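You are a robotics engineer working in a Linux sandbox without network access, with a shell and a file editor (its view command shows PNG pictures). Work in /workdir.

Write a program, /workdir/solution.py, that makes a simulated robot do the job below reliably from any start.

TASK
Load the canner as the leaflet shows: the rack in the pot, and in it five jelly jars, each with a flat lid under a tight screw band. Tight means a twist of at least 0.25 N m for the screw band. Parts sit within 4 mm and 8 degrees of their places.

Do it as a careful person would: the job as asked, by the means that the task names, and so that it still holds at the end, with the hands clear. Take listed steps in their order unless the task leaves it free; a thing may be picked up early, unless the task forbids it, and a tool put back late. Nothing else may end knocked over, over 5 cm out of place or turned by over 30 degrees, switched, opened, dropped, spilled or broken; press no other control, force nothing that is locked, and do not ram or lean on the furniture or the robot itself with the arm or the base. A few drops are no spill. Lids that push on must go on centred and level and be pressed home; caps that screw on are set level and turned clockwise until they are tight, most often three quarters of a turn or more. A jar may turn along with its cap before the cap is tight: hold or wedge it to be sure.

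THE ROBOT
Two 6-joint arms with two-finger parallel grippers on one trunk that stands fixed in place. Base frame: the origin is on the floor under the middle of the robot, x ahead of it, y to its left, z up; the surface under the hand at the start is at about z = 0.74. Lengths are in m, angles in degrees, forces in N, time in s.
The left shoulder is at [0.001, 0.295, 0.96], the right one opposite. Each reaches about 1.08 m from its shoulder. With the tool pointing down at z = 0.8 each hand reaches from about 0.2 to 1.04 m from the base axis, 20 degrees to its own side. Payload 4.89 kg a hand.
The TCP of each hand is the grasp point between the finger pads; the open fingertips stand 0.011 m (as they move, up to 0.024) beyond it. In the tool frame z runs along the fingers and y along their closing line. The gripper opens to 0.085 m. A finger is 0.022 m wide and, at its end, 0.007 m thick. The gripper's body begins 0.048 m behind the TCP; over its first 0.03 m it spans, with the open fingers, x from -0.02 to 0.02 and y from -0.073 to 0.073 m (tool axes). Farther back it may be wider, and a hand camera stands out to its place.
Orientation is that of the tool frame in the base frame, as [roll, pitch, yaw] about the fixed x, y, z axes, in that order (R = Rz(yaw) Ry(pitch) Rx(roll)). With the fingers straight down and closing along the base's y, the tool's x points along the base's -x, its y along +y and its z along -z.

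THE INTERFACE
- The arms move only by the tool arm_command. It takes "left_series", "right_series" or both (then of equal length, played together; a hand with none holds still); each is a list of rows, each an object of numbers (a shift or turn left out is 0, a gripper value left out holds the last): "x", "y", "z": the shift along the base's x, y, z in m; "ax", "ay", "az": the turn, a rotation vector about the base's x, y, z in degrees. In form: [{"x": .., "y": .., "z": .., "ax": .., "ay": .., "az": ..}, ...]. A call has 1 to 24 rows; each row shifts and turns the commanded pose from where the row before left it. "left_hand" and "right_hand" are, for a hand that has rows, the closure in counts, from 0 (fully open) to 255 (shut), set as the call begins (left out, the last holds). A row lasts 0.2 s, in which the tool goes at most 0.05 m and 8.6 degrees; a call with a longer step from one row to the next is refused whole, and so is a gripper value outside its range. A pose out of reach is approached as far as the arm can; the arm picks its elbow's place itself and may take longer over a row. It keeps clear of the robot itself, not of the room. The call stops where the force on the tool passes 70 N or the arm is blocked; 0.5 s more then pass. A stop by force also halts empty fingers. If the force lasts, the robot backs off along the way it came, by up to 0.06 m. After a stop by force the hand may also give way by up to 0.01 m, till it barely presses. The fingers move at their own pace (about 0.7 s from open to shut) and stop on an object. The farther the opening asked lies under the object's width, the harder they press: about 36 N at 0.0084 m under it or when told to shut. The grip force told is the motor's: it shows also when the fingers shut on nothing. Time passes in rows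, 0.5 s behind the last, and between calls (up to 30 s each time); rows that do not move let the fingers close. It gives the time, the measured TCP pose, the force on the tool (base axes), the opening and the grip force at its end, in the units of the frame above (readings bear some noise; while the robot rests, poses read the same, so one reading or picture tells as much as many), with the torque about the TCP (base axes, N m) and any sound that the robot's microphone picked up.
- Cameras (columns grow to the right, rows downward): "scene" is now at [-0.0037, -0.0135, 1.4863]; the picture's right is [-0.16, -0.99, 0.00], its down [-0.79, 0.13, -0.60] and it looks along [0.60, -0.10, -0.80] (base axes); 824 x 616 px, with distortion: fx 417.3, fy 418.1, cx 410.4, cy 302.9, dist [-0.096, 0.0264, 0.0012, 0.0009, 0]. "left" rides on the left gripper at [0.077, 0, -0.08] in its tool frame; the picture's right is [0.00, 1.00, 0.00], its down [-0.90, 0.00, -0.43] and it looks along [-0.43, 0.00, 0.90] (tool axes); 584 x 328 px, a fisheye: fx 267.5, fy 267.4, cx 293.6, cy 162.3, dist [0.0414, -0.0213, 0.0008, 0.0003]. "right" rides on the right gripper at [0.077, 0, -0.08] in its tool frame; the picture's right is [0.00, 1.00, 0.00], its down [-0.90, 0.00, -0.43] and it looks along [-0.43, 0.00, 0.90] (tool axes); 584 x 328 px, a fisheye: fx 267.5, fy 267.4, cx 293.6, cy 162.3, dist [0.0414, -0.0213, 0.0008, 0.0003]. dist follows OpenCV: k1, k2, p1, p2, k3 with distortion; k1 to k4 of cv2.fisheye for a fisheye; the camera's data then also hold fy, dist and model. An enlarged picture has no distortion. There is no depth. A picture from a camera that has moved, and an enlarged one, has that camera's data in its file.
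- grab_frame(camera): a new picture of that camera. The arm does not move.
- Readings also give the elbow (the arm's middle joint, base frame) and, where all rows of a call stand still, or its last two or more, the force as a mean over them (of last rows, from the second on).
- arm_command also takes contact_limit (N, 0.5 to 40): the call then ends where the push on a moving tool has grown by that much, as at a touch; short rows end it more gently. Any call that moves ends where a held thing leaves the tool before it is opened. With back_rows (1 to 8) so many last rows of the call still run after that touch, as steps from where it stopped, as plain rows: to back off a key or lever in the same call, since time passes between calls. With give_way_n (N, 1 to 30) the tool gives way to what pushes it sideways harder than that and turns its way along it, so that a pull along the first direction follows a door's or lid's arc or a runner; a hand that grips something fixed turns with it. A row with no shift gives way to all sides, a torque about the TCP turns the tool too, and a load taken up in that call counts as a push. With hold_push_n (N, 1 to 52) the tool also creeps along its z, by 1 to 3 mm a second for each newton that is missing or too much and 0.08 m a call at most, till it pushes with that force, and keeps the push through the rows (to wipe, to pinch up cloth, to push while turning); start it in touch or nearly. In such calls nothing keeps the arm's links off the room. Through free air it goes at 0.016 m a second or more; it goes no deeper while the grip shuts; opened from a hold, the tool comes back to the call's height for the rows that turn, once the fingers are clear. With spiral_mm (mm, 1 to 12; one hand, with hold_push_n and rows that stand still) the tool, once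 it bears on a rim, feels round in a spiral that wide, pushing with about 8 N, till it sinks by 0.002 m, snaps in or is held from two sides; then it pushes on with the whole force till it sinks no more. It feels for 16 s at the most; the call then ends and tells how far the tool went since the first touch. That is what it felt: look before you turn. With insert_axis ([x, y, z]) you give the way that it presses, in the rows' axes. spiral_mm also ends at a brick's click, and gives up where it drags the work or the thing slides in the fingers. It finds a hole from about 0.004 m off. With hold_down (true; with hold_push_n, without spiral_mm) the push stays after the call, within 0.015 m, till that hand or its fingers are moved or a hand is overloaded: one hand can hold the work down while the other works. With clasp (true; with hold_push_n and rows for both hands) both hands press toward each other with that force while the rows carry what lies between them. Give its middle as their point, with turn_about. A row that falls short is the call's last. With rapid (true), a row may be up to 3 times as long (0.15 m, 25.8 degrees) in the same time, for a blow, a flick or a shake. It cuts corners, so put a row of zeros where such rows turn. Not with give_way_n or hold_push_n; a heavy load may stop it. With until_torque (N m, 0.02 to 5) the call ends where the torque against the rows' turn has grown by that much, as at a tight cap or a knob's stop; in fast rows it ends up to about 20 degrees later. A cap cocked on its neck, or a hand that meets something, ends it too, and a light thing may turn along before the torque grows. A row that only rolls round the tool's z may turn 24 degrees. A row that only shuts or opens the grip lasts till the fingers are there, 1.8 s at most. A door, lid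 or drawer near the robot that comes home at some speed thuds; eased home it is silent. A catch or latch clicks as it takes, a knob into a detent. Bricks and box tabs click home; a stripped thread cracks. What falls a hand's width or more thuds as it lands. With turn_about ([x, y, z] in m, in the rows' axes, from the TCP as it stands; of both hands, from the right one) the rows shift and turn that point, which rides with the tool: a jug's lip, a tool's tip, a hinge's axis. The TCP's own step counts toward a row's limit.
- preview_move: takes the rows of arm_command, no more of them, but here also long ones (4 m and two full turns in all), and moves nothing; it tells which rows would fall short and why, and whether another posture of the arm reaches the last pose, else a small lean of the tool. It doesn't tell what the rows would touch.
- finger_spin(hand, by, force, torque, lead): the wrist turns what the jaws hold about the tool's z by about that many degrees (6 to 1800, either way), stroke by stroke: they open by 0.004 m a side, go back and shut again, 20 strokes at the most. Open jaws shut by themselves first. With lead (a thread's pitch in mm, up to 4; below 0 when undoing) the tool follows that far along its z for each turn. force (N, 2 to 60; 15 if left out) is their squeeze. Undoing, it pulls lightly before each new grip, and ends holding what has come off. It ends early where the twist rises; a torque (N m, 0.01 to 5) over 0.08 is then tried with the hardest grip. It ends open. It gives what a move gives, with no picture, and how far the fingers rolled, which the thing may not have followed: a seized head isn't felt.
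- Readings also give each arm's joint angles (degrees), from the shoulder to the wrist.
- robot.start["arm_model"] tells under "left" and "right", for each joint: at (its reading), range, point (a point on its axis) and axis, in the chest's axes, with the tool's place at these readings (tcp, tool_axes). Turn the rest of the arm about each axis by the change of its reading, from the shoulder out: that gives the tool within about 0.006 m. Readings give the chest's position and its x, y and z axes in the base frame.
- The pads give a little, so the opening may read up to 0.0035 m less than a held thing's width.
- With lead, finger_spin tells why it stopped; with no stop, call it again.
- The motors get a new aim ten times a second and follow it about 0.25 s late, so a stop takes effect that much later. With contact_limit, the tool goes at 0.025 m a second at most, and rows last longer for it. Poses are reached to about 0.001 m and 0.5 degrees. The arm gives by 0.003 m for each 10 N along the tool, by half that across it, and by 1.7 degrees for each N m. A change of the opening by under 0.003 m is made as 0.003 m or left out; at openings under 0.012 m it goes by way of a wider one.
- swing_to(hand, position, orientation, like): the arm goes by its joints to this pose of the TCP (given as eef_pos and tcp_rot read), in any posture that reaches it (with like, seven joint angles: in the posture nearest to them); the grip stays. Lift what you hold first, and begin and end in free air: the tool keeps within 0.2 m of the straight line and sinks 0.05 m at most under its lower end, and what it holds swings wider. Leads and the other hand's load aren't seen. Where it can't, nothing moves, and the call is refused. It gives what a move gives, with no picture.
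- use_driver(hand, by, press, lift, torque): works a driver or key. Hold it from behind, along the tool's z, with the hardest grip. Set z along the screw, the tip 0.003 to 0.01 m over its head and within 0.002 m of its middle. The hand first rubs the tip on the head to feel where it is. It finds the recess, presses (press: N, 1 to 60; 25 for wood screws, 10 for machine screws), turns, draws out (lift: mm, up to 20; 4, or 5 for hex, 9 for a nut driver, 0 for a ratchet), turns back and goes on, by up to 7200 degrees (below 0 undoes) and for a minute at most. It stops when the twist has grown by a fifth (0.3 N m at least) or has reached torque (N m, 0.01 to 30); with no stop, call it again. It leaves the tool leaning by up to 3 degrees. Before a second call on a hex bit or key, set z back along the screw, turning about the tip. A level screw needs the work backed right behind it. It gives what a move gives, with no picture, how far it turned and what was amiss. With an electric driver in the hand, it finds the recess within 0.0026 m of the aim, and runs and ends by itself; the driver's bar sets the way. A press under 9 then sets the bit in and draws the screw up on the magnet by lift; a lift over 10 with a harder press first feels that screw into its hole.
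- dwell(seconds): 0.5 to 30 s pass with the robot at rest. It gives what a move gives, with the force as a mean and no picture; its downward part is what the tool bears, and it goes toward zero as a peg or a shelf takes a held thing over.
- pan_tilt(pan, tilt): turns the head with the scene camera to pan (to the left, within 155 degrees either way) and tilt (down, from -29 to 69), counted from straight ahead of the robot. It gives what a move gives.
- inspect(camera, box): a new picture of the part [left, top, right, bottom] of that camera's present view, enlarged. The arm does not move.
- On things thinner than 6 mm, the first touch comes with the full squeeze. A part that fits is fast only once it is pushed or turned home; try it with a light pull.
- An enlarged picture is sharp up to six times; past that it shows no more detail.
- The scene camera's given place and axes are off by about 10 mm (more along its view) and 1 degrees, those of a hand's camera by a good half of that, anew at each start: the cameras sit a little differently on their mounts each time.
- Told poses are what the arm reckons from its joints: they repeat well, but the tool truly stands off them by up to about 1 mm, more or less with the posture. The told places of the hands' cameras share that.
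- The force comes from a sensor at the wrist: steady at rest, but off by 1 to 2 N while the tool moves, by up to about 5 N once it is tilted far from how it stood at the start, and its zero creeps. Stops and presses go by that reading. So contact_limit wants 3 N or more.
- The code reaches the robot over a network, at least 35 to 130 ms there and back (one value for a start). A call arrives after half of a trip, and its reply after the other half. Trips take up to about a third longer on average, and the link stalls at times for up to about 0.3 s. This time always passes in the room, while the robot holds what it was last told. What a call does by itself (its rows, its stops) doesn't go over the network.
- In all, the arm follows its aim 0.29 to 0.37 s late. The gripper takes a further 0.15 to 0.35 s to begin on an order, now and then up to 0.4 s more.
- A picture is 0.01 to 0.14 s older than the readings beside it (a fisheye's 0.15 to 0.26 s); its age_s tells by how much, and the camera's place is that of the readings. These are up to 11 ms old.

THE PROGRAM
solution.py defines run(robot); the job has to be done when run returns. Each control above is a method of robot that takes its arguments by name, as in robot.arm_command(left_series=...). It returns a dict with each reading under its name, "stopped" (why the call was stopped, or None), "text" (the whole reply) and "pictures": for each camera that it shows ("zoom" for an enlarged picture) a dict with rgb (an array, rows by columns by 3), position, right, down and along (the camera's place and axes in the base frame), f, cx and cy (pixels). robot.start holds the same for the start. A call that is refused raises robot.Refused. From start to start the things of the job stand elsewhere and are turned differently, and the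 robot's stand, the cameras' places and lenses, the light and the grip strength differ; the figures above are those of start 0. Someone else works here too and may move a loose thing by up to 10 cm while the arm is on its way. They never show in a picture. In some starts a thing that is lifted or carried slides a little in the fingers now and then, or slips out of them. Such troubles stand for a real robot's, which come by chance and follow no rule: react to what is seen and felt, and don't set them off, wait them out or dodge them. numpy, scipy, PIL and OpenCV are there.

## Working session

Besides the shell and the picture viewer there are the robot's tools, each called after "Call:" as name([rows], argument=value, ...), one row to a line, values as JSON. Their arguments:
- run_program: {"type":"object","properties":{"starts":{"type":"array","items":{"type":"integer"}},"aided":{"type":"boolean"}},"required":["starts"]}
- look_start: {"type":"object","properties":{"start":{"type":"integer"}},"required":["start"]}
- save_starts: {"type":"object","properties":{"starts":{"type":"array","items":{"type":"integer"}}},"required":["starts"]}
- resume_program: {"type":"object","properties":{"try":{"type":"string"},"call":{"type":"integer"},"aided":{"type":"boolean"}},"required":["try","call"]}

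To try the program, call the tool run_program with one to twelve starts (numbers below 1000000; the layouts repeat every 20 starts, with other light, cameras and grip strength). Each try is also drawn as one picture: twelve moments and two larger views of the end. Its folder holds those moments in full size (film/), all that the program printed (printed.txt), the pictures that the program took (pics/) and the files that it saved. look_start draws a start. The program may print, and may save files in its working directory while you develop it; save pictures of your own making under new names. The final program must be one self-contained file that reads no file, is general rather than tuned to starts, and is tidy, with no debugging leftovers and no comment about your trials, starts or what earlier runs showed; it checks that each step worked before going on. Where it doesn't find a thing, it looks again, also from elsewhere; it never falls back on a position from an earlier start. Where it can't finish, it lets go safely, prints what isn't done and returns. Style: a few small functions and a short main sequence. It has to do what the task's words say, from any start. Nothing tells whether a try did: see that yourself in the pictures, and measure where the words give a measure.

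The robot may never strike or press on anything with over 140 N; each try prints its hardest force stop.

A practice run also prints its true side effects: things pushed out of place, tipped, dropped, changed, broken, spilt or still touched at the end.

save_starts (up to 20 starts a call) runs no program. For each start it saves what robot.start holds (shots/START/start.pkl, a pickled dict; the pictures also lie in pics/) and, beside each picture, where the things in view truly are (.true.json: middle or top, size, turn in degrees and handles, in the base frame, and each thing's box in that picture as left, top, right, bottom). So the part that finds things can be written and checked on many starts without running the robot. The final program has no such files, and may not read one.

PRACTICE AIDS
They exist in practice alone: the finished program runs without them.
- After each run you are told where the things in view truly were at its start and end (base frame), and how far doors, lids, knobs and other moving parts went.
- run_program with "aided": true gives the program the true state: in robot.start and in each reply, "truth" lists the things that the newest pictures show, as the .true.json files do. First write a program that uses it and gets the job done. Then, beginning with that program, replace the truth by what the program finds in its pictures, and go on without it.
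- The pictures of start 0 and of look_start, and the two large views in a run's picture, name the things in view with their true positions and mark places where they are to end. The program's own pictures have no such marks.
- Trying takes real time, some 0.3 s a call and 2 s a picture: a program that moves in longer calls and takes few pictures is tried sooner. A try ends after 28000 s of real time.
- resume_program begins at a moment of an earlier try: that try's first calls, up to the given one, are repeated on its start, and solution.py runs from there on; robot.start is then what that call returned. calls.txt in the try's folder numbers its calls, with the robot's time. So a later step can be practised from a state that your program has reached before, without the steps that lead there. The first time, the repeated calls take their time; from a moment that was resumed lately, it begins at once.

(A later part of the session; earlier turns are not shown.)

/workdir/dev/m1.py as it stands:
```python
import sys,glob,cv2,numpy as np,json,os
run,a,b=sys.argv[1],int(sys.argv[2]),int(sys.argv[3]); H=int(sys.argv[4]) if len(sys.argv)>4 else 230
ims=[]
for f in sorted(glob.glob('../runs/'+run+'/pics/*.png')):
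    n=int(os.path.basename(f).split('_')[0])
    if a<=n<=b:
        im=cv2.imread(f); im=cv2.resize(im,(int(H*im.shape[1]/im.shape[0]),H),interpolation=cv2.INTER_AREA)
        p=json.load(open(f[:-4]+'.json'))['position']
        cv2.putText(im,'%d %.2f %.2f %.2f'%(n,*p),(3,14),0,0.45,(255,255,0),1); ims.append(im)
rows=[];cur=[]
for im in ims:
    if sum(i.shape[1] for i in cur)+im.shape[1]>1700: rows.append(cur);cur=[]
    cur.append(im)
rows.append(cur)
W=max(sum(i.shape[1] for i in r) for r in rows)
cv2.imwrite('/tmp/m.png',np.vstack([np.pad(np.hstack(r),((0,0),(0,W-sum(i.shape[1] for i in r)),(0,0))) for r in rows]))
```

Call:
run_program(starts=[82,84,86,89,91,93,96,98,80,95,97,87], aided=false)

```text
start 82: the program ran to its end; ended at 811 s after 524 calls; force stops 0; side effects: none; picture: runs/033_start82/film.png
truly, at the start (base frame, m): canner pot middle [0.641, 0.017, 0.79], turned -94.0 degrees; jar rack middle [0.665, 0.414, 0.81], turned 143.0 degrees; jelly jar middle [0.452, -0.021, 0.779], turned 17.0 degrees; flat lid middle [0.722, -0.205, 0.763], turned -90.0 degrees; jelly jar middle [0.509, -0.203, 0.779], turned -106.0 degrees; flat lid middle [0.722, -0.29, 0.763], turned -90.0 degrees; jelly jar middle [0.484, -0.332, 0.779], turned -129.0 degrees; flat lid middle [0.722, -0.375, 0.763], turned -90.0 degrees; jelly jar middle [0.635, -0.468, 0.779], turned -63.0 degrees; flat lid middle [0.638, -0.247, 0.763], turned -90.0 degrees; jelly jar middle [0.538, -0.497, 0.779], turned 9.0 degrees; flat lid middle [0.638, -0.333, 0.763], turned -90.0 degrees; screw band middle [0.43, 0.074, 0.748], turned -92.0 degrees; screw band middle [0.452, 0.154, 0.748], turned -100.0 degrees; screw band middle [0.441, 0.244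, 0.748], turned -102.0 degrees; screw band middle [0.447, 0.349, 0.748], turned -94.0 degrees
truly, at the end (base frame, m): canner pot middle [0.641, 0.017, 0.79], turned -94.0 degrees; jar rack middle [0.641, 0.016, 0.814], turned 122.0 degrees; jelly jar middle [0.575, -0.024, 0.793], turned -93.0 degrees; flat lid middle [0.717, 0.009, 0.833], turned -137.0 degrees; jelly jar middle [0.671, 0.088, 0.793], turned -179.0 degrees; flat lid middle [0.576, -0.024, 0.833], turned 162.0 degrees; jelly jar middle [0.659, -0.059, 0.793], turned 123.0 degrees; flat lid middle [0.659, -0.059, 0.833], turned -172.0 degrees; jelly jar middle [0.717, 0.01, 0.793], turned -111.0 degrees; flat lid middle [0.582, 0.065, 0.833], turned -172.0 degrees; jelly jar middle [0.582, 0.065, 0.793], turned -72.0 degrees; flat lid middle [0.67, 0.088, 0.833], turned -164.0 degrees; screw band middle [0.582, 0.065, 0.828], turned 89.0 degrees; screw band middle [0.671, 0.088, 0.828], turned 92.0 degrees; screw band middle [0.717, 0.01, 0.828], turned 83.0 degrees; screw band middle [0.575, -0.024, 0.828], turned 61.0 degrees
Done: rack into the pot
Done: jars into the rack
Done: lids onto the jars
Done: bands onto the lids
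Done: bands tight
Done: rack checked

start 84: the program ran to its end; ended at 817 s after 532 calls; force stops 0; side effects: none; picture: runs/033_start84/film.png
truly, at the start (base frame, m): canner pot middle [0.712, -0.02, 0.79], turned -91.0 degrees; jar rack middle [0.807, 0.323, 0.81], turned -33.0 degrees; jelly jar middle [0.502, -0.101, 0.779], turned -152.0 degrees; flat lid middle [0.799, -0.25, 0.763], turned -90.0 degrees; jelly jar middle [0.549, -0.311, 0.779], turned 144.0 degrees; flat lid middle [0.8, -0.335, 0.763], turned -90.0 degrees; jelly jar middle [0.526, -0.201, 0.779], turned 69.0 degrees; flat lid middle [0.8, -0.42, 0.763], turned -90.0 degrees; jelly jar middle [0.54, -0.415, 0.779], turned 94.0 degrees; flat lid middle [0.716, -0.293, 0.763], turned -90.0 degrees; jelly jar middle [0.552, -0.523, 0.779], turned -161.0 degrees; flat lid middle [0.716, -0.379, 0.763], turned -90.0 degrees; screw band middle [0.502, 0.016, 0.748], turned -97.0 degrees; screw band middle [0.515, 0.177, 0.748], turned -57.0 degrees; screw band middle [0.571, 0.385, 0.748], turned 9.0 degrees; screw band middle [0.546, 0.272, 0.748], turned -107.0 degrees
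truly, at the end (base frame, m): canner pot middle [0.712, -0.02, 0.79], turned -91.0 degrees; jar rack middle [0.712, -0.02, 0.814], turned -92.0 degrees; jelly jar middle [0.734, -0.094, 0.793], turned 132.0 degrees; flat lid middle [0.65, 0.028, 0.833], turned 156.0 degrees; jelly jar middle [0.65, 0.028, 0.793], turned 32.0 degrees; flat lid middle [0.739, 0.054, 0.833], turned 167.0 degrees; jelly jar middle [0.738, 0.054, 0.793], turned -32.0 degrees; flat lid middle [0.79, -0.021, 0.833], turned -157.0 degrees; jelly jar middle [0.79, -0.022, 0.793], turned 57.0 degrees; flat lid middle [0.734, -0.094, 0.833], turned -163.0 degrees; jelly jar middle [0.648, -0.063, 0.793], turned 90.0 degrees; flat lid middle [0.647, -0.064, 0.833], turned 157.0 degrees; screw band middle [0.734, -0.094, 0.828], turned 88.0 degrees; screw band middle [0.648, -0.063, 0.828], turned 94.0 degrees; screw band middle [0.79, -0.022, 0.828], turned -153.0 degrees; screw band middle [0.738, 0.054, 0.828], turned 53.0 degrees
Done: rack into the pot
Done: jars into the rack
Done: lids onto the jars
Done: bands onto the lids
Done: bands tight
Done: rack checked

start 86: the program ran to its end; ended at 851 s after 546 calls; force stops 0; side effects: none; picture: runs/033_start86/film.png
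truly, at the start (base frame, m): canner pot middle [0.759, 0.062, 0.79], turned -85.0 degrees; jar rack middle [0.826, 0.385, 0.81], turned -89.0 degrees; jelly jar middle [0.548, -0.04, 0.779], turned -114.0 degrees; flat lid middle [0.819, -0.196, 0.763], turned -90.0 degrees; jelly jar middle [0.519, -0.21, 0.779], turned -5.0 degrees; flat lid middle [0.819, -0.281, 0.763], turned -90.0 degrees; jelly jar middle [0.649, -0.239, 0.779], turned -70.0 degrees; flat lid middle [0.818, -0.366, 0.763], turned -90.0 degrees; jelly jar middle [0.637, -0.354, 0.779], turned -135.0 degrees; flat lid middle [0.735, -0.238, 0.763], turned -90.0 degrees; jelly jar middle [0.68, -0.47, 0.779], turned 43.0 degrees; flat lid middle [0.735, -0.324, 0.763], turned -90.0 degrees; screw band middle [0.537, 0.083, 0.748], turned -180.0 degrees; screw band middle [0.552, 0.16, 0.748], turned -90.0 degrees; screw band middle [0.651, 0.332, 0.748], turned -70.0 degrees; screw band middle [0.564, 0.357, 0.748], turned 8.0 degrees
truly, at the end (base frame, m): canner pot middle [0.759, 0.062, 0.79], turned -85.0 degrees; jar rack middle [0.758, 0.063, 0.814], turned -85.0 degrees; jelly jar middle [0.789, -0.009, 0.793], turned -165.0 degrees; flat lid middle [0.691, 0.103, 0.833], turned 173.0 degrees; jelly jar middle [0.838, 0.069, 0.793], turned -91.0 degrees; flat lid middle [0.777, 0.139, 0.833], turned -177.0 degrees; jelly jar middle [0.777, 0.139, 0.793], turned -155.0 degrees; flat lid middle [0.838, 0.069, 0.833], turned -176.0 degrees; jelly jar middle [0.692, 0.103, 0.793], turned 134.0 degrees; flat lid middle [0.789, -0.009, 0.833], turned -143.0 degrees; jelly jar middle [0.701, 0.012, 0.793], turned -72.0 degrees; flat lid middle [0.701, 0.012, 0.833], turned 156.0 degrees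; screw band middle [0.789, -0.009, 0.828], turned 31.0 degrees; screw band middle [0.701, 0.012, 0.828], turned 57.0 degrees; screw band middle [0.777, 0.139, 0.828], turned 107.0 degrees; screw band middle [0.838, 0.069, 0.828], turned -173.0 degrees
Done: rack into the pot
Done: jars into the rack
Done: lids onto the jars
Done: bands onto the lids
Done: bands tight
Done: rack checked

start 89: the program ran to its end; ended at 852 s after 538 calls; force stops 0; side effects: none; picture: runs/033_start89/film.png
truly, at the start (base frame, m): canner pot middle [0.763, -0.077, 0.79], turned -81.0 degrees; jar rack middle [0.803, 0.297, 0.81], turned -167.0 degrees; jelly jar middle [0.563, -0.146, 0.779], turned -99.0 degrees; flat lid middle [0.833, -0.323, 0.763], turned -96.0 degrees; jelly jar middle [0.544, -0.239, 0.779], turned -92.0 degrees; flat lid middle [0.824, -0.408, 0.763], turned -96.0 degrees; jelly jar middle [0.631, -0.521, 0.779], turned -41.0 degrees; flat lid middle [0.814, -0.492, 0.763], turned -96.0 degrees; jelly jar middle [0.548, -0.407, 0.779], turned 17.0 degrees; flat lid middle [0.745, -0.356, 0.763], turned -96.0 degrees; jelly jar middle [0.527, -0.544, 0.779], turned -160.0 degrees; flat lid middle [0.735, -0.441, 0.763], turned -96.0 degrees; screw band middle [0.563, -0.054, 0.748], turned 88.0 degrees; screw band middle [0.561, 0.06, 0.748], turned -81.0 degrees; screw band middle [0.538, 0.162, 0.748], turned -89.0 degrees; screw band middle [0.552, 0.24, 0.748], turned -90.0 degrees
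truly, at the end (base frame, m): canner pot middle [0.763, -0.077, 0.79], turned -81.0 degrees; jar rack middle [0.765, -0.077, 0.814], turned 134.0 degrees; jelly jar middle [0.779, 0.001, 0.793], turned 153.0 degrees; flat lid middle [0.798, -0.147, 0.833], turned 154.0 degrees; jelly jar middle [0.798, -0.147, 0.793], turned 160.0 degrees; flat lid middle [0.842, -0.067, 0.833], turned -161.0 degrees; jelly jar middle [0.695, -0.04, 0.793], turned -136.0 degrees; flat lid middle [0.709, -0.13, 0.833], turned 169.0 degrees; jelly jar middle [0.709, -0.13, 0.793], turned -75.0 degrees; flat lid middle [0.696, -0.04, 0.833], turned -174.0 degrees; jelly jar middle [0.842, -0.066, 0.793], turned 88.0 degrees; flat lid middle [0.779, 0.001, 0.833], turned 154.0 degrees; screw band middle [0.695, -0.04, 0.828], turned -3.0 degrees; screw band middle [0.779, 0.001, 0.828], turned 71.0 degrees; screw band middle [0.842, -0.066, 0.828], turned 61.0 degrees; screw band middle [0.798, -0.147, 0.828], turned 68.0 degrees
Done: rack into the pot
Done: jars into the rack
Done: lids onto the jars
Done: bands onto the lids
Done: bands tight
Done: rack checked

start 91: the program ran to its end; ended at 838 s after 544 calls; force stops 0; side effects: none; picture: runs/033_start91/film.png
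truly, at the start (base frame, m): canner pot middle [0.672, -0.051, 0.79], turned -84.0 degrees; jar rack middle [0.757, 0.306, 0.81], turned -106.0 degrees; jelly jar middle [0.461, -0.161, 0.779], turned -78.0 degrees; flat lid middle [0.714, -0.296, 0.763], turned -90.0 degrees; jelly jar middle [0.51, -0.457, 0.779], turned 2.0 degrees; flat lid middle [0.714, -0.381, 0.763], turned -90.0 degrees; jelly jar middle [0.547, -0.373, 0.779], turned -91.0 degrees; flat lid middle [0.714, -0.466, 0.763], turned -90.0 degrees; jelly jar middle [0.455, -0.291, 0.779], turned -8.0 degrees; flat lid middle [0.63, -0.338, 0.763], turned -90.0 degrees; jelly jar middle [0.436, -0.582, 0.779], turned 37.0 degrees; flat lid middle [0.63, -0.424, 0.763], turned -90.0 degrees; screw band middle [0.452, -0.061, 0.748], turned -115.0 degrees; screw band middle [0.452, 0.118, 0.748], turned -90.0 degrees; screw band middle [0.422, 0.274, 0.748], turned 135.0 degrees; screw band middle [0.522, 0.402, 0.748], turned -71.0 degrees
truly, at the end (base frame, m): canner pot middle [0.672, -0.051, 0.79], turned -84.0 degrees; jar rack middle [0.673, -0.051, 0.814], turned -156.0 degrees; jelly jar middle [0.75, -0.044, 0.793], turned -170.0 degrees; flat lid middle [0.75, -0.044, 0.833], turned 180.0 degrees; jelly jar middle [0.606, -0.013, 0.793], turned -73.0 degrees; flat lid middle [0.691, 0.026, 0.833], turned 165.0 degrees; jelly jar middle [0.705, -0.122, 0.793], turned -177.0 degrees; flat lid middle [0.705, -0.123, 0.833], turned -175.0 degrees; jelly jar middle [0.691, 0.026, 0.793], turned -109.0 degrees; flat lid middle [0.606, -0.013, 0.833], turned -158.0 degrees; jelly jar middle [0.615, -0.102, 0.793], turned -54.0 degrees; flat lid middle [0.615, -0.102, 0.833], turned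 -179.0 degrees; screw band middle [0.615, -0.102, 0.828], turned 56.0 degrees; screw band middle [0.691, 0.026, 0.828], turned 71.0 degrees; screw band middle [0.705, -0.122, 0.828], turned -40.0 degrees; screw band middle [0.75, -0.044, 0.828], turned 100.0 degrees
Done: rack into the pot
Done: jars into the rack
Done: lids onto the jars
Done: bands onto the lids
Done: bands tight
Done: rack checked

start 93: the program ran to its end; ended at 930 s after 563 calls; force stops 0; side effects: none; picture: runs/033_start93/film.png
truly, at the start (base frame, m): canner pot middle [0.772, -0.088, 0.79], turned -92.0 degrees; jar rack middle [0.846, 0.321, 0.81], turned 8.0 degrees; jelly jar middle [0.56, -0.115, 0.779], turned -82.0 degrees; flat lid middle [0.791, -0.314, 0.763], turned -81.0 degrees; jelly jar middle [0.615, -0.304, 0.779], turned -29.0 degrees; flat lid middle [0.804, -0.398, 0.763], turned -81.0 degrees; jelly jar middle [0.607, -0.403, 0.779], turned 31.0 degrees; flat lid middle [0.818, -0.482, 0.763], turned -81.0 degrees; jelly jar middle [0.557, -0.21, 0.779], turned -104.0 degrees; flat lid middle [0.715, -0.368, 0.763], turned -81.0 degrees; jelly jar middle [0.592, -0.543, 0.779], turned 37.0 degrees; flat lid middle [0.728, -0.453, 0.763], turned -81.0 degrees; screw band middle [0.537, -0.032, 0.748], turned -87.0 degrees; screw band middle [0.591, 0.069, 0.748], turned -96.0 degrees; screw band middle [0.599, 0.203, 0.748], turned -70.0 degrees; screw band middle [0.692, 0.126, 0.748], turned -157.0 degrees
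truly, at the end (base frame, m): canner pot middle [0.772, -0.088, 0.79], turned -92.0 degrees; jar rack middle [0.772, -0.087, 0.814], turned -20.0 degrees; jelly jar middle [0.85, -0.089, 0.793], turned -164.0 degrees; flat lid middle [0.711, -0.038, 0.833], turned -178.0 degrees; jelly jar middle [0.798, -0.014, 0.793], turned -93.0 degrees; flat lid middle [0.706, -0.13, 0.833], turned -154.0 degrees; jelly jar middle [0.711, -0.038, 0.793], turned -66.0 degrees; flat lid middle [0.799, -0.014, 0.833], turned -146.0 degrees; jelly jar middle [0.793, -0.161, 0.793], turned -180.0 degrees; flat lid middle [0.851, -0.089, 0.833], turned -129.0 degrees; jelly jar middle [0.707, -0.13, 0.793], turned -33.0 degrees; flat lid middle [0.793, -0.161, 0.833], turned -160.0 degrees; screw band middle [0.793, -0.161, 0.828], turned 95.0 degrees; screw band middle [0.798, -0.014, 0.828], turned 100.0 degrees; screw band middle [0.711, -0.038, 0.828], turned 91.0 degrees; screw band middle [0.85, -0.089, 0.828], turned 21.0 degrees
Done: rack into the pot
Done: jars into the rack
Done: lids onto the jars
Done: bands onto the lids
Done: bands tight
Done: rack checked

start 96: the program ran to its end; ended at 850 s after 544 calls; force stops 0; side effects: none; picture: runs/033_start96/film.png
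truly, at the start (base frame, m): canner pot middle [0.638, -0.077, 0.79], turned -94.0 degrees; jar rack middle [0.721, 0.309, 0.81], turned -139.0 degrees; jelly jar middle [0.44, -0.141, 0.779], turned -83.0 degrees; flat lid middle [0.72, -0.306, 0.763], turned -95.0 degrees; jelly jar middle [0.448, -0.257, 0.779], turned -92.0 degrees; flat lid middle [0.712, -0.39, 0.763], turned -95.0 degrees; jelly jar middle [0.455, -0.55, 0.779], turned -44.0 degrees; flat lid middle [0.704, -0.475, 0.763], turned -95.0 degrees; jelly jar middle [0.532, -0.394, 0.779], turned 7.0 degrees; flat lid middle [0.632, -0.34, 0.763], turned -95.0 degrees; jelly jar middle [0.447, -0.414, 0.779], turned -160.0 degrees; flat lid middle [0.624, -0.425, 0.763], turned -95.0 degrees; screw band middle [0.42, -0.047, 0.748], turned -150.0 degrees; screw band middle [0.445, 0.047, 0.748], turned -89.0 degrees; screw band middle [0.458, 0.144, 0.748], turned 17.0 degrees; screw band middle [0.462, 0.232, 0.748], turned -95.0 degrees
truly, at the end (base frame, m): canner pot middle [0.638, -0.077, 0.79], turned -94.0 degrees; jar rack middle [0.637, -0.076, 0.814], turned -166.0 degrees; jelly jar middle [0.576, -0.026, 0.793], turned -180.0 degrees; flat lid middle [0.666, -0.003, 0.833], turned 154.0 degrees; jelly jar middle [0.665, -0.003, 0.793], turned 157.0 degrees; flat lid middle [0.714, -0.081, 0.833], turned 144.0 degrees; jelly jar middle [0.572, -0.119, 0.793], turned -151.0 degrees; flat lid middle [0.655, -0.151, 0.833], turned 160.0 degrees; jelly jar middle [0.655, -0.151, 0.793], turned -67.0 degrees; flat lid middle [0.572, -0.119, 0.833], turned 154.0 degrees; jelly jar middle [0.714, -0.082, 0.793], turned 112.0 degrees; flat lid middle [0.576, -0.026, 0.833], turned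 162.0 degrees; screw band middle [0.572, -0.119, 0.828], turned 12.0 degrees; screw band middle [0.665, -0.003, 0.828], turned 66.0 degrees; screw band middle [0.576, -0.026, 0.828], turned 176.0 degrees; screw band middle [0.714, -0.082, 0.828], turned 50.0 degrees
Done: rack into the pot
Done: jars into the rack
Done: lids onto the jars
Done: bands onto the lids
Done: bands tight
Done: rack checked

start 98: the program ran to its end; ended at 916 s after 556 calls; force stops 0; side effects: none; picture: runs/033_start98/film.png
truly, at the start (base frame, m): canner pot middle [0.636, -0.118, 0.79], turned -93.0 degrees; jar rack middle [0.694, 0.259, 0.81], turned 62.0 degrees; jelly jar middle [0.435, -0.172, 0.779], turned -93.0 degrees; flat lid middle [0.744, -0.388, 0.763], turned -95.0 degrees; jelly jar middle [0.443, -0.294, 0.779], turned 3.0 degrees; flat lid middle [0.736, -0.472, 0.763], turned -95.0 degrees; jelly jar middle [0.546, -0.374, 0.779], turned -151.0 degrees; flat lid middle [0.728, -0.557, 0.763], turned -95.0 degrees; jelly jar middle [0.494, -0.488, 0.779], turned -162.0 degrees; flat lid middle [0.656, -0.422, 0.763], turned -95.0 degrees; jelly jar middle [0.499, -0.654, 0.779], turned 152.0 degrees; flat lid middle [0.648, -0.507, 0.763], turned -95.0 degrees; screw band middle [0.431, -0.081, 0.748], turned -51.0 degrees; screw band middle [0.452, 0.024, 0.748], turned -93.0 degrees; screw band middle [0.477, 0.105, 0.748], turned -98.0 degrees; screw band middle [0.455, 0.234, 0.748], turned -76.0 degrees
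truly, at the end (base frame, m): canner pot middle [0.636, -0.118, 0.79], turned -93.0 degrees; jar rack middle [0.637, -0.117, 0.814], turned 50.0 degrees; jelly jar middle [0.571, -0.158, 0.793], turned -166.0 degrees; flat lid middle [0.572, -0.158, 0.833], turned -167.0 degrees; jelly jar middle [0.576, -0.066, 0.793], turned -83.0 degrees; flat lid middle [0.654, -0.193, 0.833], turned 180.0 degrees; jelly jar middle [0.654, -0.192, 0.793], turned 124.0 degrees; flat lid middle [0.576, -0.066, 0.833], turned -179.0 degrees; jelly jar middle [0.714, -0.123, 0.793], turned 175.0 degrees; flat lid middle [0.666, -0.044, 0.833], turned -173.0 degrees; jelly jar middle [0.667, -0.044, 0.793], turned 72.0 degrees; flat lid middle [0.714, -0.123, 0.833], turned -154.0 degrees; screw band middle [0.667, -0.044, 0.828], turned 134.0 degrees; screw band middle [0.714, -0.123, 0.828], turned 109.0 degrees; screw band middle [0.654, -0.192, 0.828], turned 80.0 degrees; screw band middle [0.571, -0.158, 0.828], turned 114.0 degrees
Done: rack into the pot
Done: jars into the rack
Done: lids onto the jars
Done: bands onto the lids
Done: bands tight
Done: rack checked

start 80: the program ran to its end; ended at 852 s after 555 calls; force stops 0; side effects: none; picture: runs/033_start80/film.png
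truly, at the start (base frame, m): canner pot middle [0.617, -0.112, 0.79], turned -86.0 degrees; jar rack middle [0.636, 0.226, 0.81], turned -86.0 degrees; jelly jar middle [0.404, -0.205, 0.779], turned -89.0 degrees; flat lid middle [0.689, -0.353, 0.763], turned -80.0 degrees; jelly jar middle [0.369, -0.292, 0.779], turned 113.0 degrees; flat lid middle [0.704, -0.437, 0.763], turned -80.0 degrees; jelly jar middle [0.438, -0.402, 0.779], turned -143.0 degrees; flat lid middle [0.72, -0.52, 0.763], turned -80.0 degrees; jelly jar middle [0.488, -0.526, 0.779], turned 44.0 degrees; flat lid middle [0.614, -0.41, 0.763], turned -80.0 degrees; jelly jar middle [0.479, -0.627, 0.779], turned -16.0 degrees; flat lid middle [0.63, -0.494, 0.763], turned -80.0 degrees; screw band middle [0.399, -0.106, 0.748], turned -105.0 degrees; screw band middle [0.431, -0.016, 0.748], turned -91.0 degrees; screw band middle [0.409, 0.086, 0.748], turned 26.0 degrees; screw band middle [0.57, 0.426, 0.748], turned 95.0 degrees
truly, at the end (base frame, m): canner pot middle [0.617, -0.112, 0.79], turned -86.0 degrees; jar rack middle [0.617, -0.111, 0.814], turned -89.0 degrees; jelly jar middle [0.64, -0.037, 0.793], turned -136.0 degrees; flat lid middle [0.695, -0.11, 0.833], turned -138.0 degrees; jelly jar middle [0.695, -0.11, 0.793], turned 70.0 degrees; flat lid middle [0.552, -0.067, 0.833], turned -149.0 degrees; jelly jar middle [0.552, -0.067, 0.793], turned 142.0 degrees; flat lid middle [0.64, -0.037, 0.833], turned -129.0 degrees; jelly jar middle [0.556, -0.158, 0.793], turned -23.0 degrees; flat lid middle [0.556, -0.158, 0.833], turned -145.0 degrees; jelly jar middle [0.643, -0.185, 0.793], turned -89.0 degrees; flat lid middle [0.643, -0.185, 0.833], turned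 -148.0 degrees; screw band middle [0.556, -0.158, 0.828], turned 90.0 degrees; screw band middle [0.643, -0.185, 0.828], turned 97.0 degrees; screw band middle [0.552, -0.067, 0.828], turned -147.0 degrees; screw band middle [0.695, -0.11, 0.828], turned -62.0 degrees
Trying again: the views of the rack do not agree.
Done: rack into the pot
Done: jars into the rack
Trying again: the lid is not to be found.
Done: lids onto the jars
Done: bands onto the lids
Done: bands tight
Done: rack checked

start 95: the program ran to its end; ended at 857 s after 546 calls; force stops 0; side effects: none; picture: runs/033_start95/film.png
truly, at the start (base frame, m): canner pot middle [0.744, -0.139, 0.79], turned -90.0 degrees; jar rack middle [0.892, 0.212, 0.81], turned -155.0 degrees; jelly jar middle [0.624, -0.386, 0.779], turned 93.0 degrees; flat lid middle [0.841, -0.379, 0.763], turned -107.0 degrees; jelly jar middle [0.551, -0.283, 0.779], turned -64.0 degrees; flat lid middle [0.817, -0.46, 0.763], turned -107.0 degrees; jelly jar middle [0.56, -0.612, 0.779], turned -168.0 degrees; flat lid middle [0.793, -0.542, 0.763], turned -107.0 degrees; jelly jar middle [0.542, -0.471, 0.779], turned 1.0 degrees; flat lid middle [0.749, -0.395, 0.763], turned -107.0 degrees; jelly jar middle [0.689, -0.646, 0.779], turned -126.0 degrees; flat lid middle [0.724, -0.478, 0.763], turned -107.0 degrees; screw band middle [0.516, -0.154, 0.748], turned 82.0 degrees; screw band middle [0.546, -0.014, 0.748], turned -98.0 degrees; screw band middle [0.657, 0.199, 0.748], turned -116.0 degrees; screw band middle [0.549, 0.153, 0.748], turned -102.0 degrees
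truly, at the end (base frame, m): canner pot middle [0.744, -0.139, 0.79], turned -90.0 degrees; jar rack middle [0.745, -0.14, 0.814], turned -164.0 degrees; jelly jar middle [0.77, -0.067, 0.793], turned -1.0 degrees; flat lid middle [0.823, -0.143, 0.833], turned 179.0 degrees; jelly jar middle [0.767, -0.214, 0.793], turned -166.0 degrees; flat lid middle [0.771, -0.067, 0.833], turned 155.0 degrees; jelly jar middle [0.684, -0.093, 0.793], turned 93.0 degrees; flat lid middle [0.767, -0.214, 0.833], turned 152.0 degrees; jelly jar middle [0.824, -0.143, 0.793], turned -40.0 degrees; flat lid middle [0.68, -0.183, 0.833], turned 138.0 degrees; jelly jar middle [0.68, -0.184, 0.793], turned 121.0 degrees; flat lid middle [0.684, -0.093, 0.833], turned 149.0 degrees; screw band middle [0.68, -0.184, 0.828], turned -132.0 degrees; screw band middle [0.684, -0.093, 0.828], turned 63.0 degrees; screw band middle [0.77, -0.067, 0.828], turned 46.0 degrees; screw band middle [0.824, -0.143, 0.828], turned 77.0 degrees
Done: rack into the pot
Done: jars into the rack
Done: lids onto the jars
Done: bands onto the lids
Done: bands tight
Done: rack checked

start 97: the program ran to its end; ended at 942 s after 576 calls; force stops 0; side effects: none; picture: runs/033_start97/film.png
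truly, at the start (base frame, m): canner pot middle [0.807, -0.067, 0.79], turned -99.0 degrees; jar rack middle [0.899, 0.375, 0.81], turned -103.0 degrees; jelly jar middle [0.593, -0.171, 0.779], turned -94.0 degrees; flat lid middle [0.916, -0.338, 0.763], turned -90.0 degrees; jelly jar middle [0.6, -0.255, 0.779], turned -95.0 degrees; flat lid middle [0.916, -0.423, 0.763], turned -90.0 degrees; jelly jar middle [0.704, -0.359, 0.779], turned -172.0 degrees; flat lid middle [0.916, -0.508, 0.763], turned -90.0 degrees; jelly jar middle [0.749, -0.618, 0.779], turned -140.0 degrees; flat lid middle [0.832, -0.38, 0.763], turned -90.0 degrees; jelly jar middle [0.692, -0.477, 0.779], turned 53.0 degrees; flat lid middle [0.832, -0.466, 0.763], turned -90.0 degrees; screw band middle [0.599, -0.021, 0.748], turned -96.0 degrees; screw band middle [0.608, 0.073, 0.748], turned -96.0 degrees; screw band middle [0.594, 0.161, 0.748], turned -90.0 degrees; screw band middle [0.624, 0.259, 0.748], turned -99.0 degrees
truly, at the end (base frame, m): canner pot middle [0.807, -0.067, 0.79], turned -99.0 degrees; jar rack middle [0.808, -0.067, 0.814], turned -100.0 degrees; jelly jar middle [0.844, 0.002, 0.793], turned -1.0 degrees; flat lid middle [0.844, 0.002, 0.833], turned 3.0 degrees; jelly jar middle [0.884, -0.079, 0.793], turned -177.0 degrees; flat lid middle [0.754, -0.012, 0.833], turned 159.0 degrees; jelly jar middle [0.737, -0.102, 0.793], turned 90.0 degrees; flat lid middle [0.884, -0.079, 0.833], turned 161.0 degrees; jelly jar middle [0.82, -0.144, 0.793], turned 136.0 degrees; flat lid middle [0.82, -0.144, 0.833], turned -174.0 degrees; jelly jar middle [0.753, -0.012, 0.793], turned -58.0 degrees; flat lid middle [0.737, -0.102, 0.833], turned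 166.0 degrees; screw band middle [0.82, -0.144, 0.828], turned 80.0 degrees; screw band middle [0.737, -0.102, 0.828], turned 63.0 degrees; screw band middle [0.753, -0.012, 0.828], turned 64.0 degrees; screw band middle [0.884, -0.079, 0.828], turned 56.0 degrees
Done: rack into the pot
Done: jars into the rack
Done: lids onto the jars
Done: bands onto the lids
Trying again: the capped jar slipped out.
Done: bands tight
Done: rack checked

start 87: the program ran to its end; ended at 972 s after 594 calls; force stops 0; side effects: none; picture: runs/033_start87/film.png
truly, at the start (base frame, m): canner pot middle [0.76, 0.087, 0.79], turned 90.0 degrees; jar rack middle [0.915, 0.448, 0.81], turned -143.0 degrees; jelly jar middle [0.549, 0.011, 0.779], turned -69.0 degrees; flat lid middle [0.843, -0.183, 0.763], turned -87.0 degrees; jelly jar middle [0.636, -0.308, 0.779], turned -79.0 degrees; flat lid middle [0.847, -0.268, 0.763], turned -87.0 degrees; jelly jar middle [0.583, -0.154, 0.779], turned 95.0 degrees; flat lid middle [0.851, -0.353, 0.763], turned -87.0 degrees; jelly jar middle [0.552, -0.248, 0.779], turned -77.0 degrees; flat lid middle [0.761, -0.229, 0.763], turned -87.0 degrees; jelly jar middle [0.571, -0.426, 0.779], turned 65.0 degrees; flat lid middle [0.765, -0.315, 0.763], turned -87.0 degrees; screw band middle [0.516, 0.12, 0.748], turned 113.0 degrees; screw band middle [0.543, 0.222, 0.748], turned -96.0 degrees; screw band middle [0.552, 0.3, 0.748], turned -90.0 degrees; screw band middle [0.576, 0.511, 0.748], turned 11.0 degrees
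truly, at the end (base frame, m): canner pot middle [0.761, 0.089, 0.79], turned 90.0 degrees; jar rack middle [0.761, 0.09, 0.814], turned -165.0 degrees; jelly jar middle [0.839, 0.086, 0.793], turned -141.0 degrees; flat lid middle [0.789, 0.164, 0.833], turned -169.0 degrees; jelly jar middle [0.7, 0.139, 0.793], turned -156.0 degrees; flat lid middle [0.839, 0.086, 0.833], turned -155.0 degrees; jelly jar middle [0.782, 0.015, 0.793], turned 8.0 degrees; flat lid middle [0.782, 0.016, 0.833], turned -167.0 degrees; jelly jar middle [0.789, 0.164, 0.793], turned -155.0 degrees; flat lid middle [0.697, 0.047, 0.833], turned -162.0 degrees; jelly jar middle [0.697, 0.048, 0.793], turned -10.0 degrees; flat lid middle [0.7, 0.139, 0.833], turned -166.0 degrees; screw band middle [0.697, 0.048, 0.828], turned -56.0 degrees; screw band middle [0.782, 0.015, 0.828], turned 88.0 degrees; screw band middle [0.789, 0.164, 0.828], turned 90.0 degrees; screw band middle [0.839, 0.086, 0.828], turned -153.0 degrees
Done: rack into the pot
Trying again: the jar does not stay in its place.
Done: jars into the rack
Done: lids onto the jars
Done: bands onto the lids
Done: bands tight
Done: rack checked
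```

```bash
cd /workdir/dev; cp ../solution.py clean_033.py; cat > e1.py <<'E'
import numpy as np
# start: pot(x,y,yaw), rack(x,y,yaw), jars, lids, bands
D={82:((641,17,-94),(641,16,122),[(575,-24),(671,88),(659,-59),(717,10),(582,65)],[(717,9),(576,-24),(659,-59),(582,65),(670,88)],[(582,65),(671,88),(717,10),(575,-24)]),
84:((712,-20,-91),(712,-20,-92),[(734,-94),(650,28),(738,54),(790,-22),(648,-63)],[(650,28),(739,54),(790,-21),(734,-94),(647,-64)],[(734,-94),(648,-63),(790,-22),(738,54)]),
86:((759,62,-85),(758,63,-85),[(789,-9),(838,69),(777,139),(692,103),(701,12)],[(691,103),(777,139),(838,69),(789,-9),(701,12)],[(789,-9),(701,12),(777,139),(838,69)]),
89:((763,-77,-81),(765,-77,134),[(779,1),(798,-147),(695,-40),(709,-130),(842,-66)],[(798,-147),(842,-67),(709,-130),(696,-40),(779,1)],[(695,-40),(779,1),(842,-66),(798,-147)]),
91:((672,-51,-84),(673,-51,-156),[(750,-44),(606,-13),(705,-122),(691,26),(615,-102)],[(750,-44),(691,26),(705,-123),(606,-13),(615,-102)],[(615,-102),(691,26),(705,-122),(750,-44)]),
93:((772,-88,-92),(772,-87,-20),[(850,-89),(798,-14),(711,-38),(793,-161),(707,-130)],[(711,-38),(706,-130),(799,-14),(851,-89),(793,-161)],[(793,-161),(798,-14),(711,-38),(850,-89)]),
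96:((638,-77,-94),(637,-76,-166),[(576,-26),(665,-3),(572,-119),(655,-151),(714,-82)],[(666,-3),(714,-81),(655,-151),(572,-119),(576,-26)],[(572,-119),(665,-3),(576,-26),(714,-82)]),
98:((636,-118,-93),(637,-117,50),[(571,-158),(576,-66),(654,-192),(714,-123),(667,-44)],[(572,-158),(654,-193),(576,-66),(666,-44),(714,-123)],[(667,-44),(714,-123),(654,-192),(571,-158)]),
80:((617,-112,-86),(617,-111,-89),[(640,-37),(695,-110),(552,-67),(556,-158),(643,-185)],[(695,-110),(552,-67),(640,-37),(556,-158),(643,-185)],[(556,-158),(643,-185),(552,-67),(695,-110)]),
95:((744,-139,-90),(745,-140,-164),[(770,-67),(767,-214),(684,-93),(824,-143),(680,-184)],[(823,-143),(771,-67),(767,-214),(680,-183),(684,-93)],[(680,-184),(684,-93),(770,-67),(824,-143)]),
97:((807,-67,-99),(808,-67,-100),[(844,2),(884,-79),(737,-102),(820,-144),(753,-12)],[(844,2),(754,-12),(884,-79),(820,-144),(737,-102)],[(820,-144),(737,-102),(753,-12),(884,-79)]),
87:((761,89,90),(761,90,-165),[(839,86),(700,139),(782,15),(789,164),(697,48)],[(789,164),(839,86),(782,16),(697,47),(700,139)],[(697,48),(782,15),(789,164),(839,86)])}
d=lambda A,B:max(min(np.hypot(a[0]-b[0],a[1]-b[1]) for b in B) for a in A)
for s,(p,r,J,L,B) in D.items():
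    a=np.radians(r[2]+90+72*np.arange(5)); S=np.c_[r[0]+78*np.cos(a),r[1]+78*np.sin(a)]
    print(s,'rack-pot %.1f mm, %d deg; jar-seat %.1f; lid-jar %.1f; band-jar %.1f'%(d([r],[p]),(r[2]-p[2]+18)%36-18,d(J,S),d(L,J),d(B,J)))
E
python3 e1.py; ls ../runs/033_start87/film; python3 -c "
import cv2;print(cv2.imread('../runs/033_start87/film.png').shape)"
python3 - <<'E'
import glob,cv2,numpy as np,os
ims=[]
for s in (82,84,86,89,91,93,96,98,80,95,97,87):
    f=sorted(glob.glob(f'/workdir/runs/033_start{s}/pics/*.png'))[-1]
    im=cv2.imread(f)[:, 110:470]; im=cv2.resize(im,None,fx=1.2,fy=1.2,interpolation=cv2.INTER_CUBIC); cv2.putText(im,str(s),(5,22),0,0.8,(255,255,0),2); ims.append(im)
cv2.imwrite('/tmp/m.png',np.vstack([np.hstack(ims[i:i+4]) for i in (0,4,8)]))
E
```

```text
82 rack-pot 1.0 mm, 0 deg; jar-seat 1.9; lid-jar 1.0; band-jar 0.0
84 rack-pot 0.0 mm, -1 deg; jar-seat 1.1; lid-jar 1.4; band-jar 0.0
86 rack-pot 1.4 mm, 0 deg; jar-seat 2.4; lid-jar 1.0; band-jar 0.0
89 rack-pot 2.0 mm, -1 deg; jar-seat 1.3; lid-jar 1.0; band-jar 0.0
91 rack-pot 1.0 mm, 0 deg; jar-seat 1.9; lid-jar 1.0; band-jar 0.0
93 rack-pot 1.0 mm, 0 deg; jar-seat 1.1; lid-jar 1.0; band-jar 0.0
96 rack-pot 1.4 mm, 0 deg; jar-seat 2.0; lid-jar 1.0; band-jar 0.0
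98 rack-pot 1.4 mm, -1 deg; jar-seat 2.0; lid-jar 1.0; band-jar 0.0
80 rack-pot 1.0 mm, -3 deg; jar-seat 1.3; lid-jar 0.0; band-jar 0.0
95 rack-pot 1.4 mm, -2 deg; jar-seat 1.7; lid-jar 1.0; band-jar 0.0
97 rack-pot 1.0 mm, -1 deg; jar-seat 1.7; lid-jar 1.0; band-jar 0.0
87 rack-pot 1.0 mm, -3 deg; jar-seat 1.5; lid-jar 1.0; band-jar 0.0
00_0s.png
01_26s.png
02_63s.png
03_108s.png
04_154s.png
05_256s.png
06_354s.png
07_464s.png
08_582s.png
09_721s.png
10_843s.png
11_972s.png
(1000, 1280, 3)
```

View /tmp/m.png

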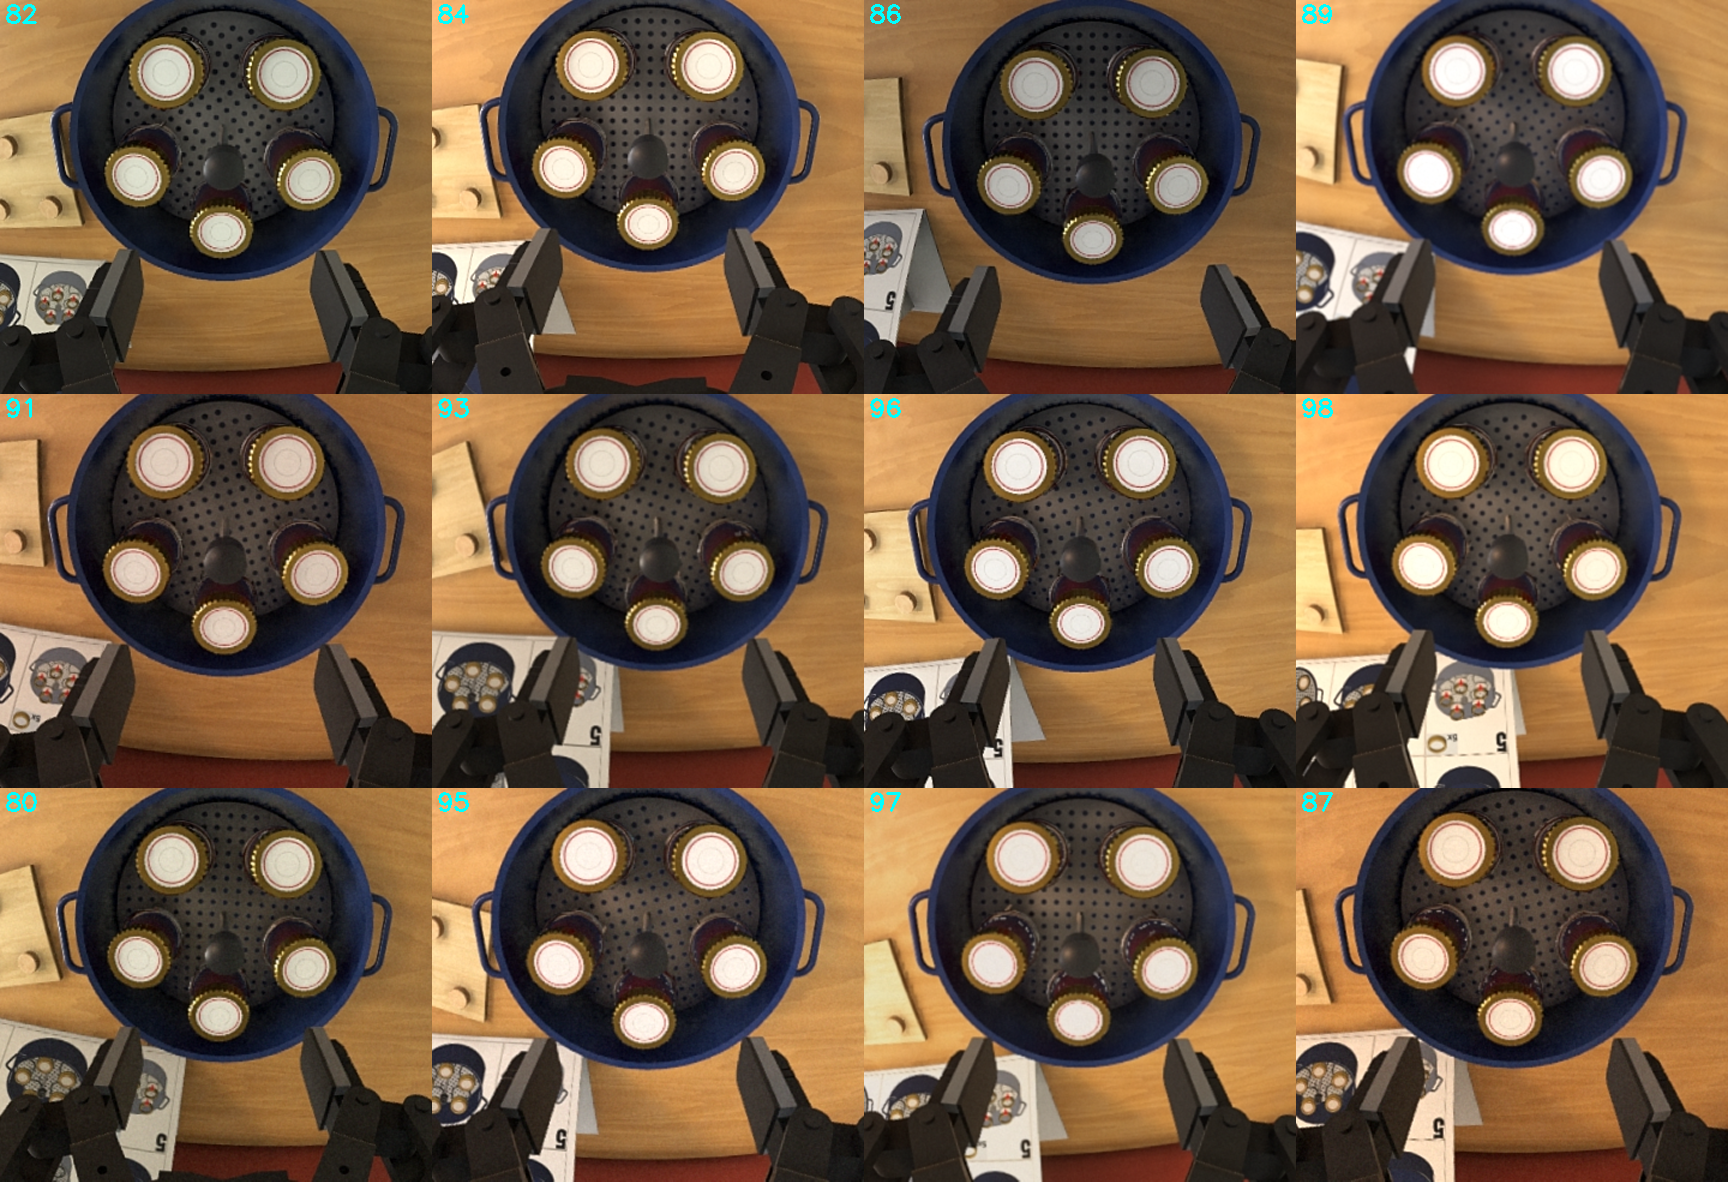

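View /workdir/runs/033_start87/film.png

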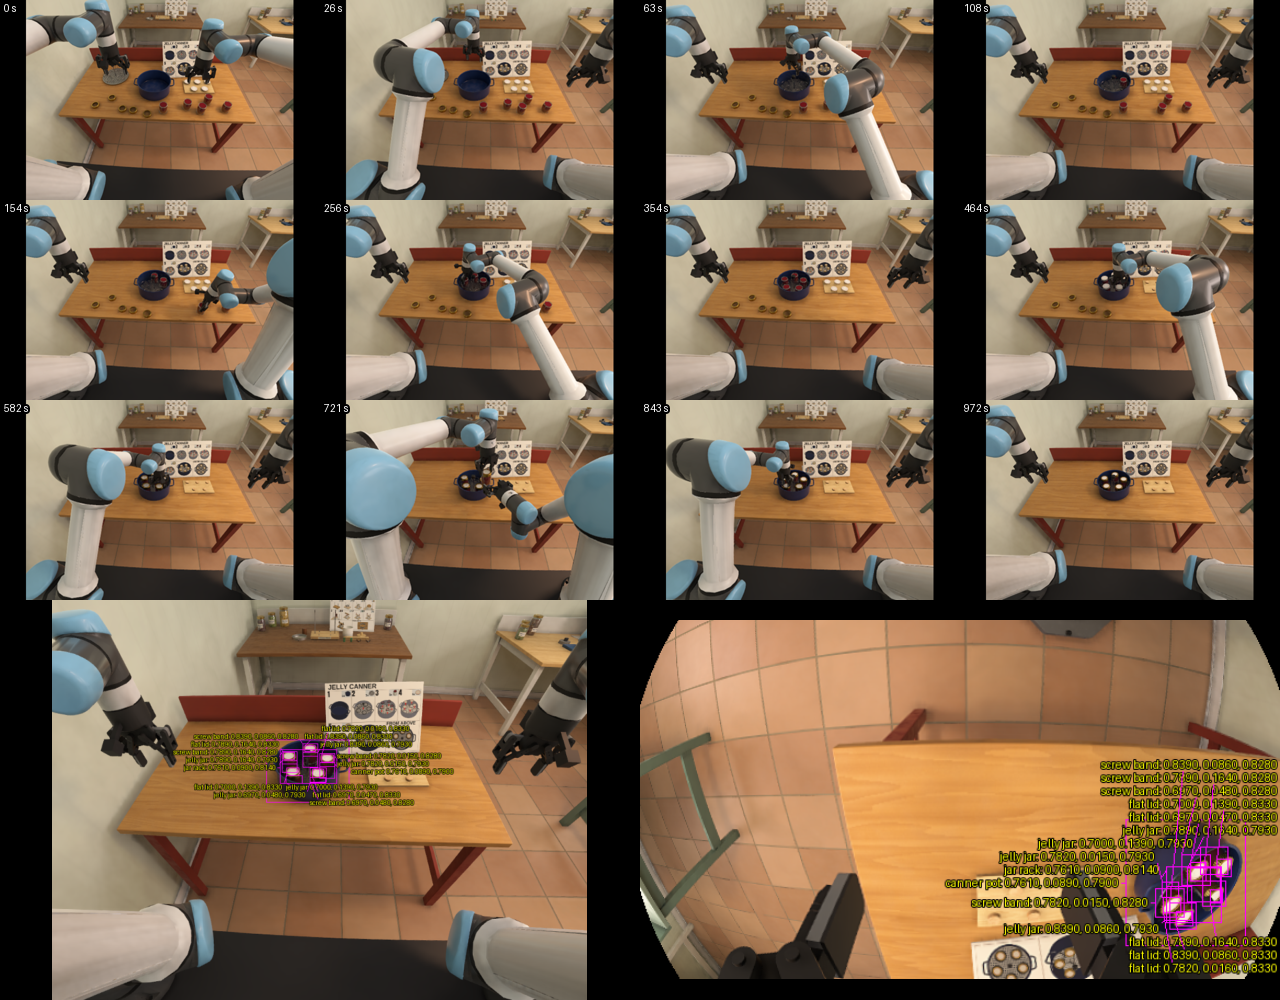

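```bash
cd /workdir/dev; ls ../runs/033_start87/pics | grep png | sed -n 15,75p | tr '\n' ' '; python3 m1.py 033_start87 95 232 215; cp /tmp/m.png /tmp/m2.png; python3 m1.py 033_start80 0 40 200
```

```text
047_right.png 050_right.png 054_left.png 058_scene.png 060_right.png 064_zoom.png 072_zoom.png 073_right.png 080_zoom.png 084_left.png 088_zoom.png 095_zoom.png 096_left.png 104_zoom.png 108_right.png 111_zoom.png 118_zoom.png 119_right.png 129_zoom.png 136_zoom.png 137_right.png 146_zoom.png 153_zoom.png 154_right.png 163_zoom.png 167_left.png 169_zoom.png 171_zoom.png 177_zoom.png 178_left.png 185_zoom.png 189_right.png 192_zoom.png 198_zoom.png 199_right.png 206_zoom.png 208_right.png 211_zoom.png 218_zoom.png 219_right.png 225_zoom.png 229_scene.png 231_right.png 234_zoom.png 240_zoom.png 247_zoom.png 249_right.png 252_zoom.png 258_zoom.png 265_zoom.png 267_right.png 270_zoom.png 276_zoom.png 283_zoom.png 285_right.png 288_zoom.png 294_zoom.png 301_zoom.png 303_right.png 306_zoom.png 312_zoom.png 
```

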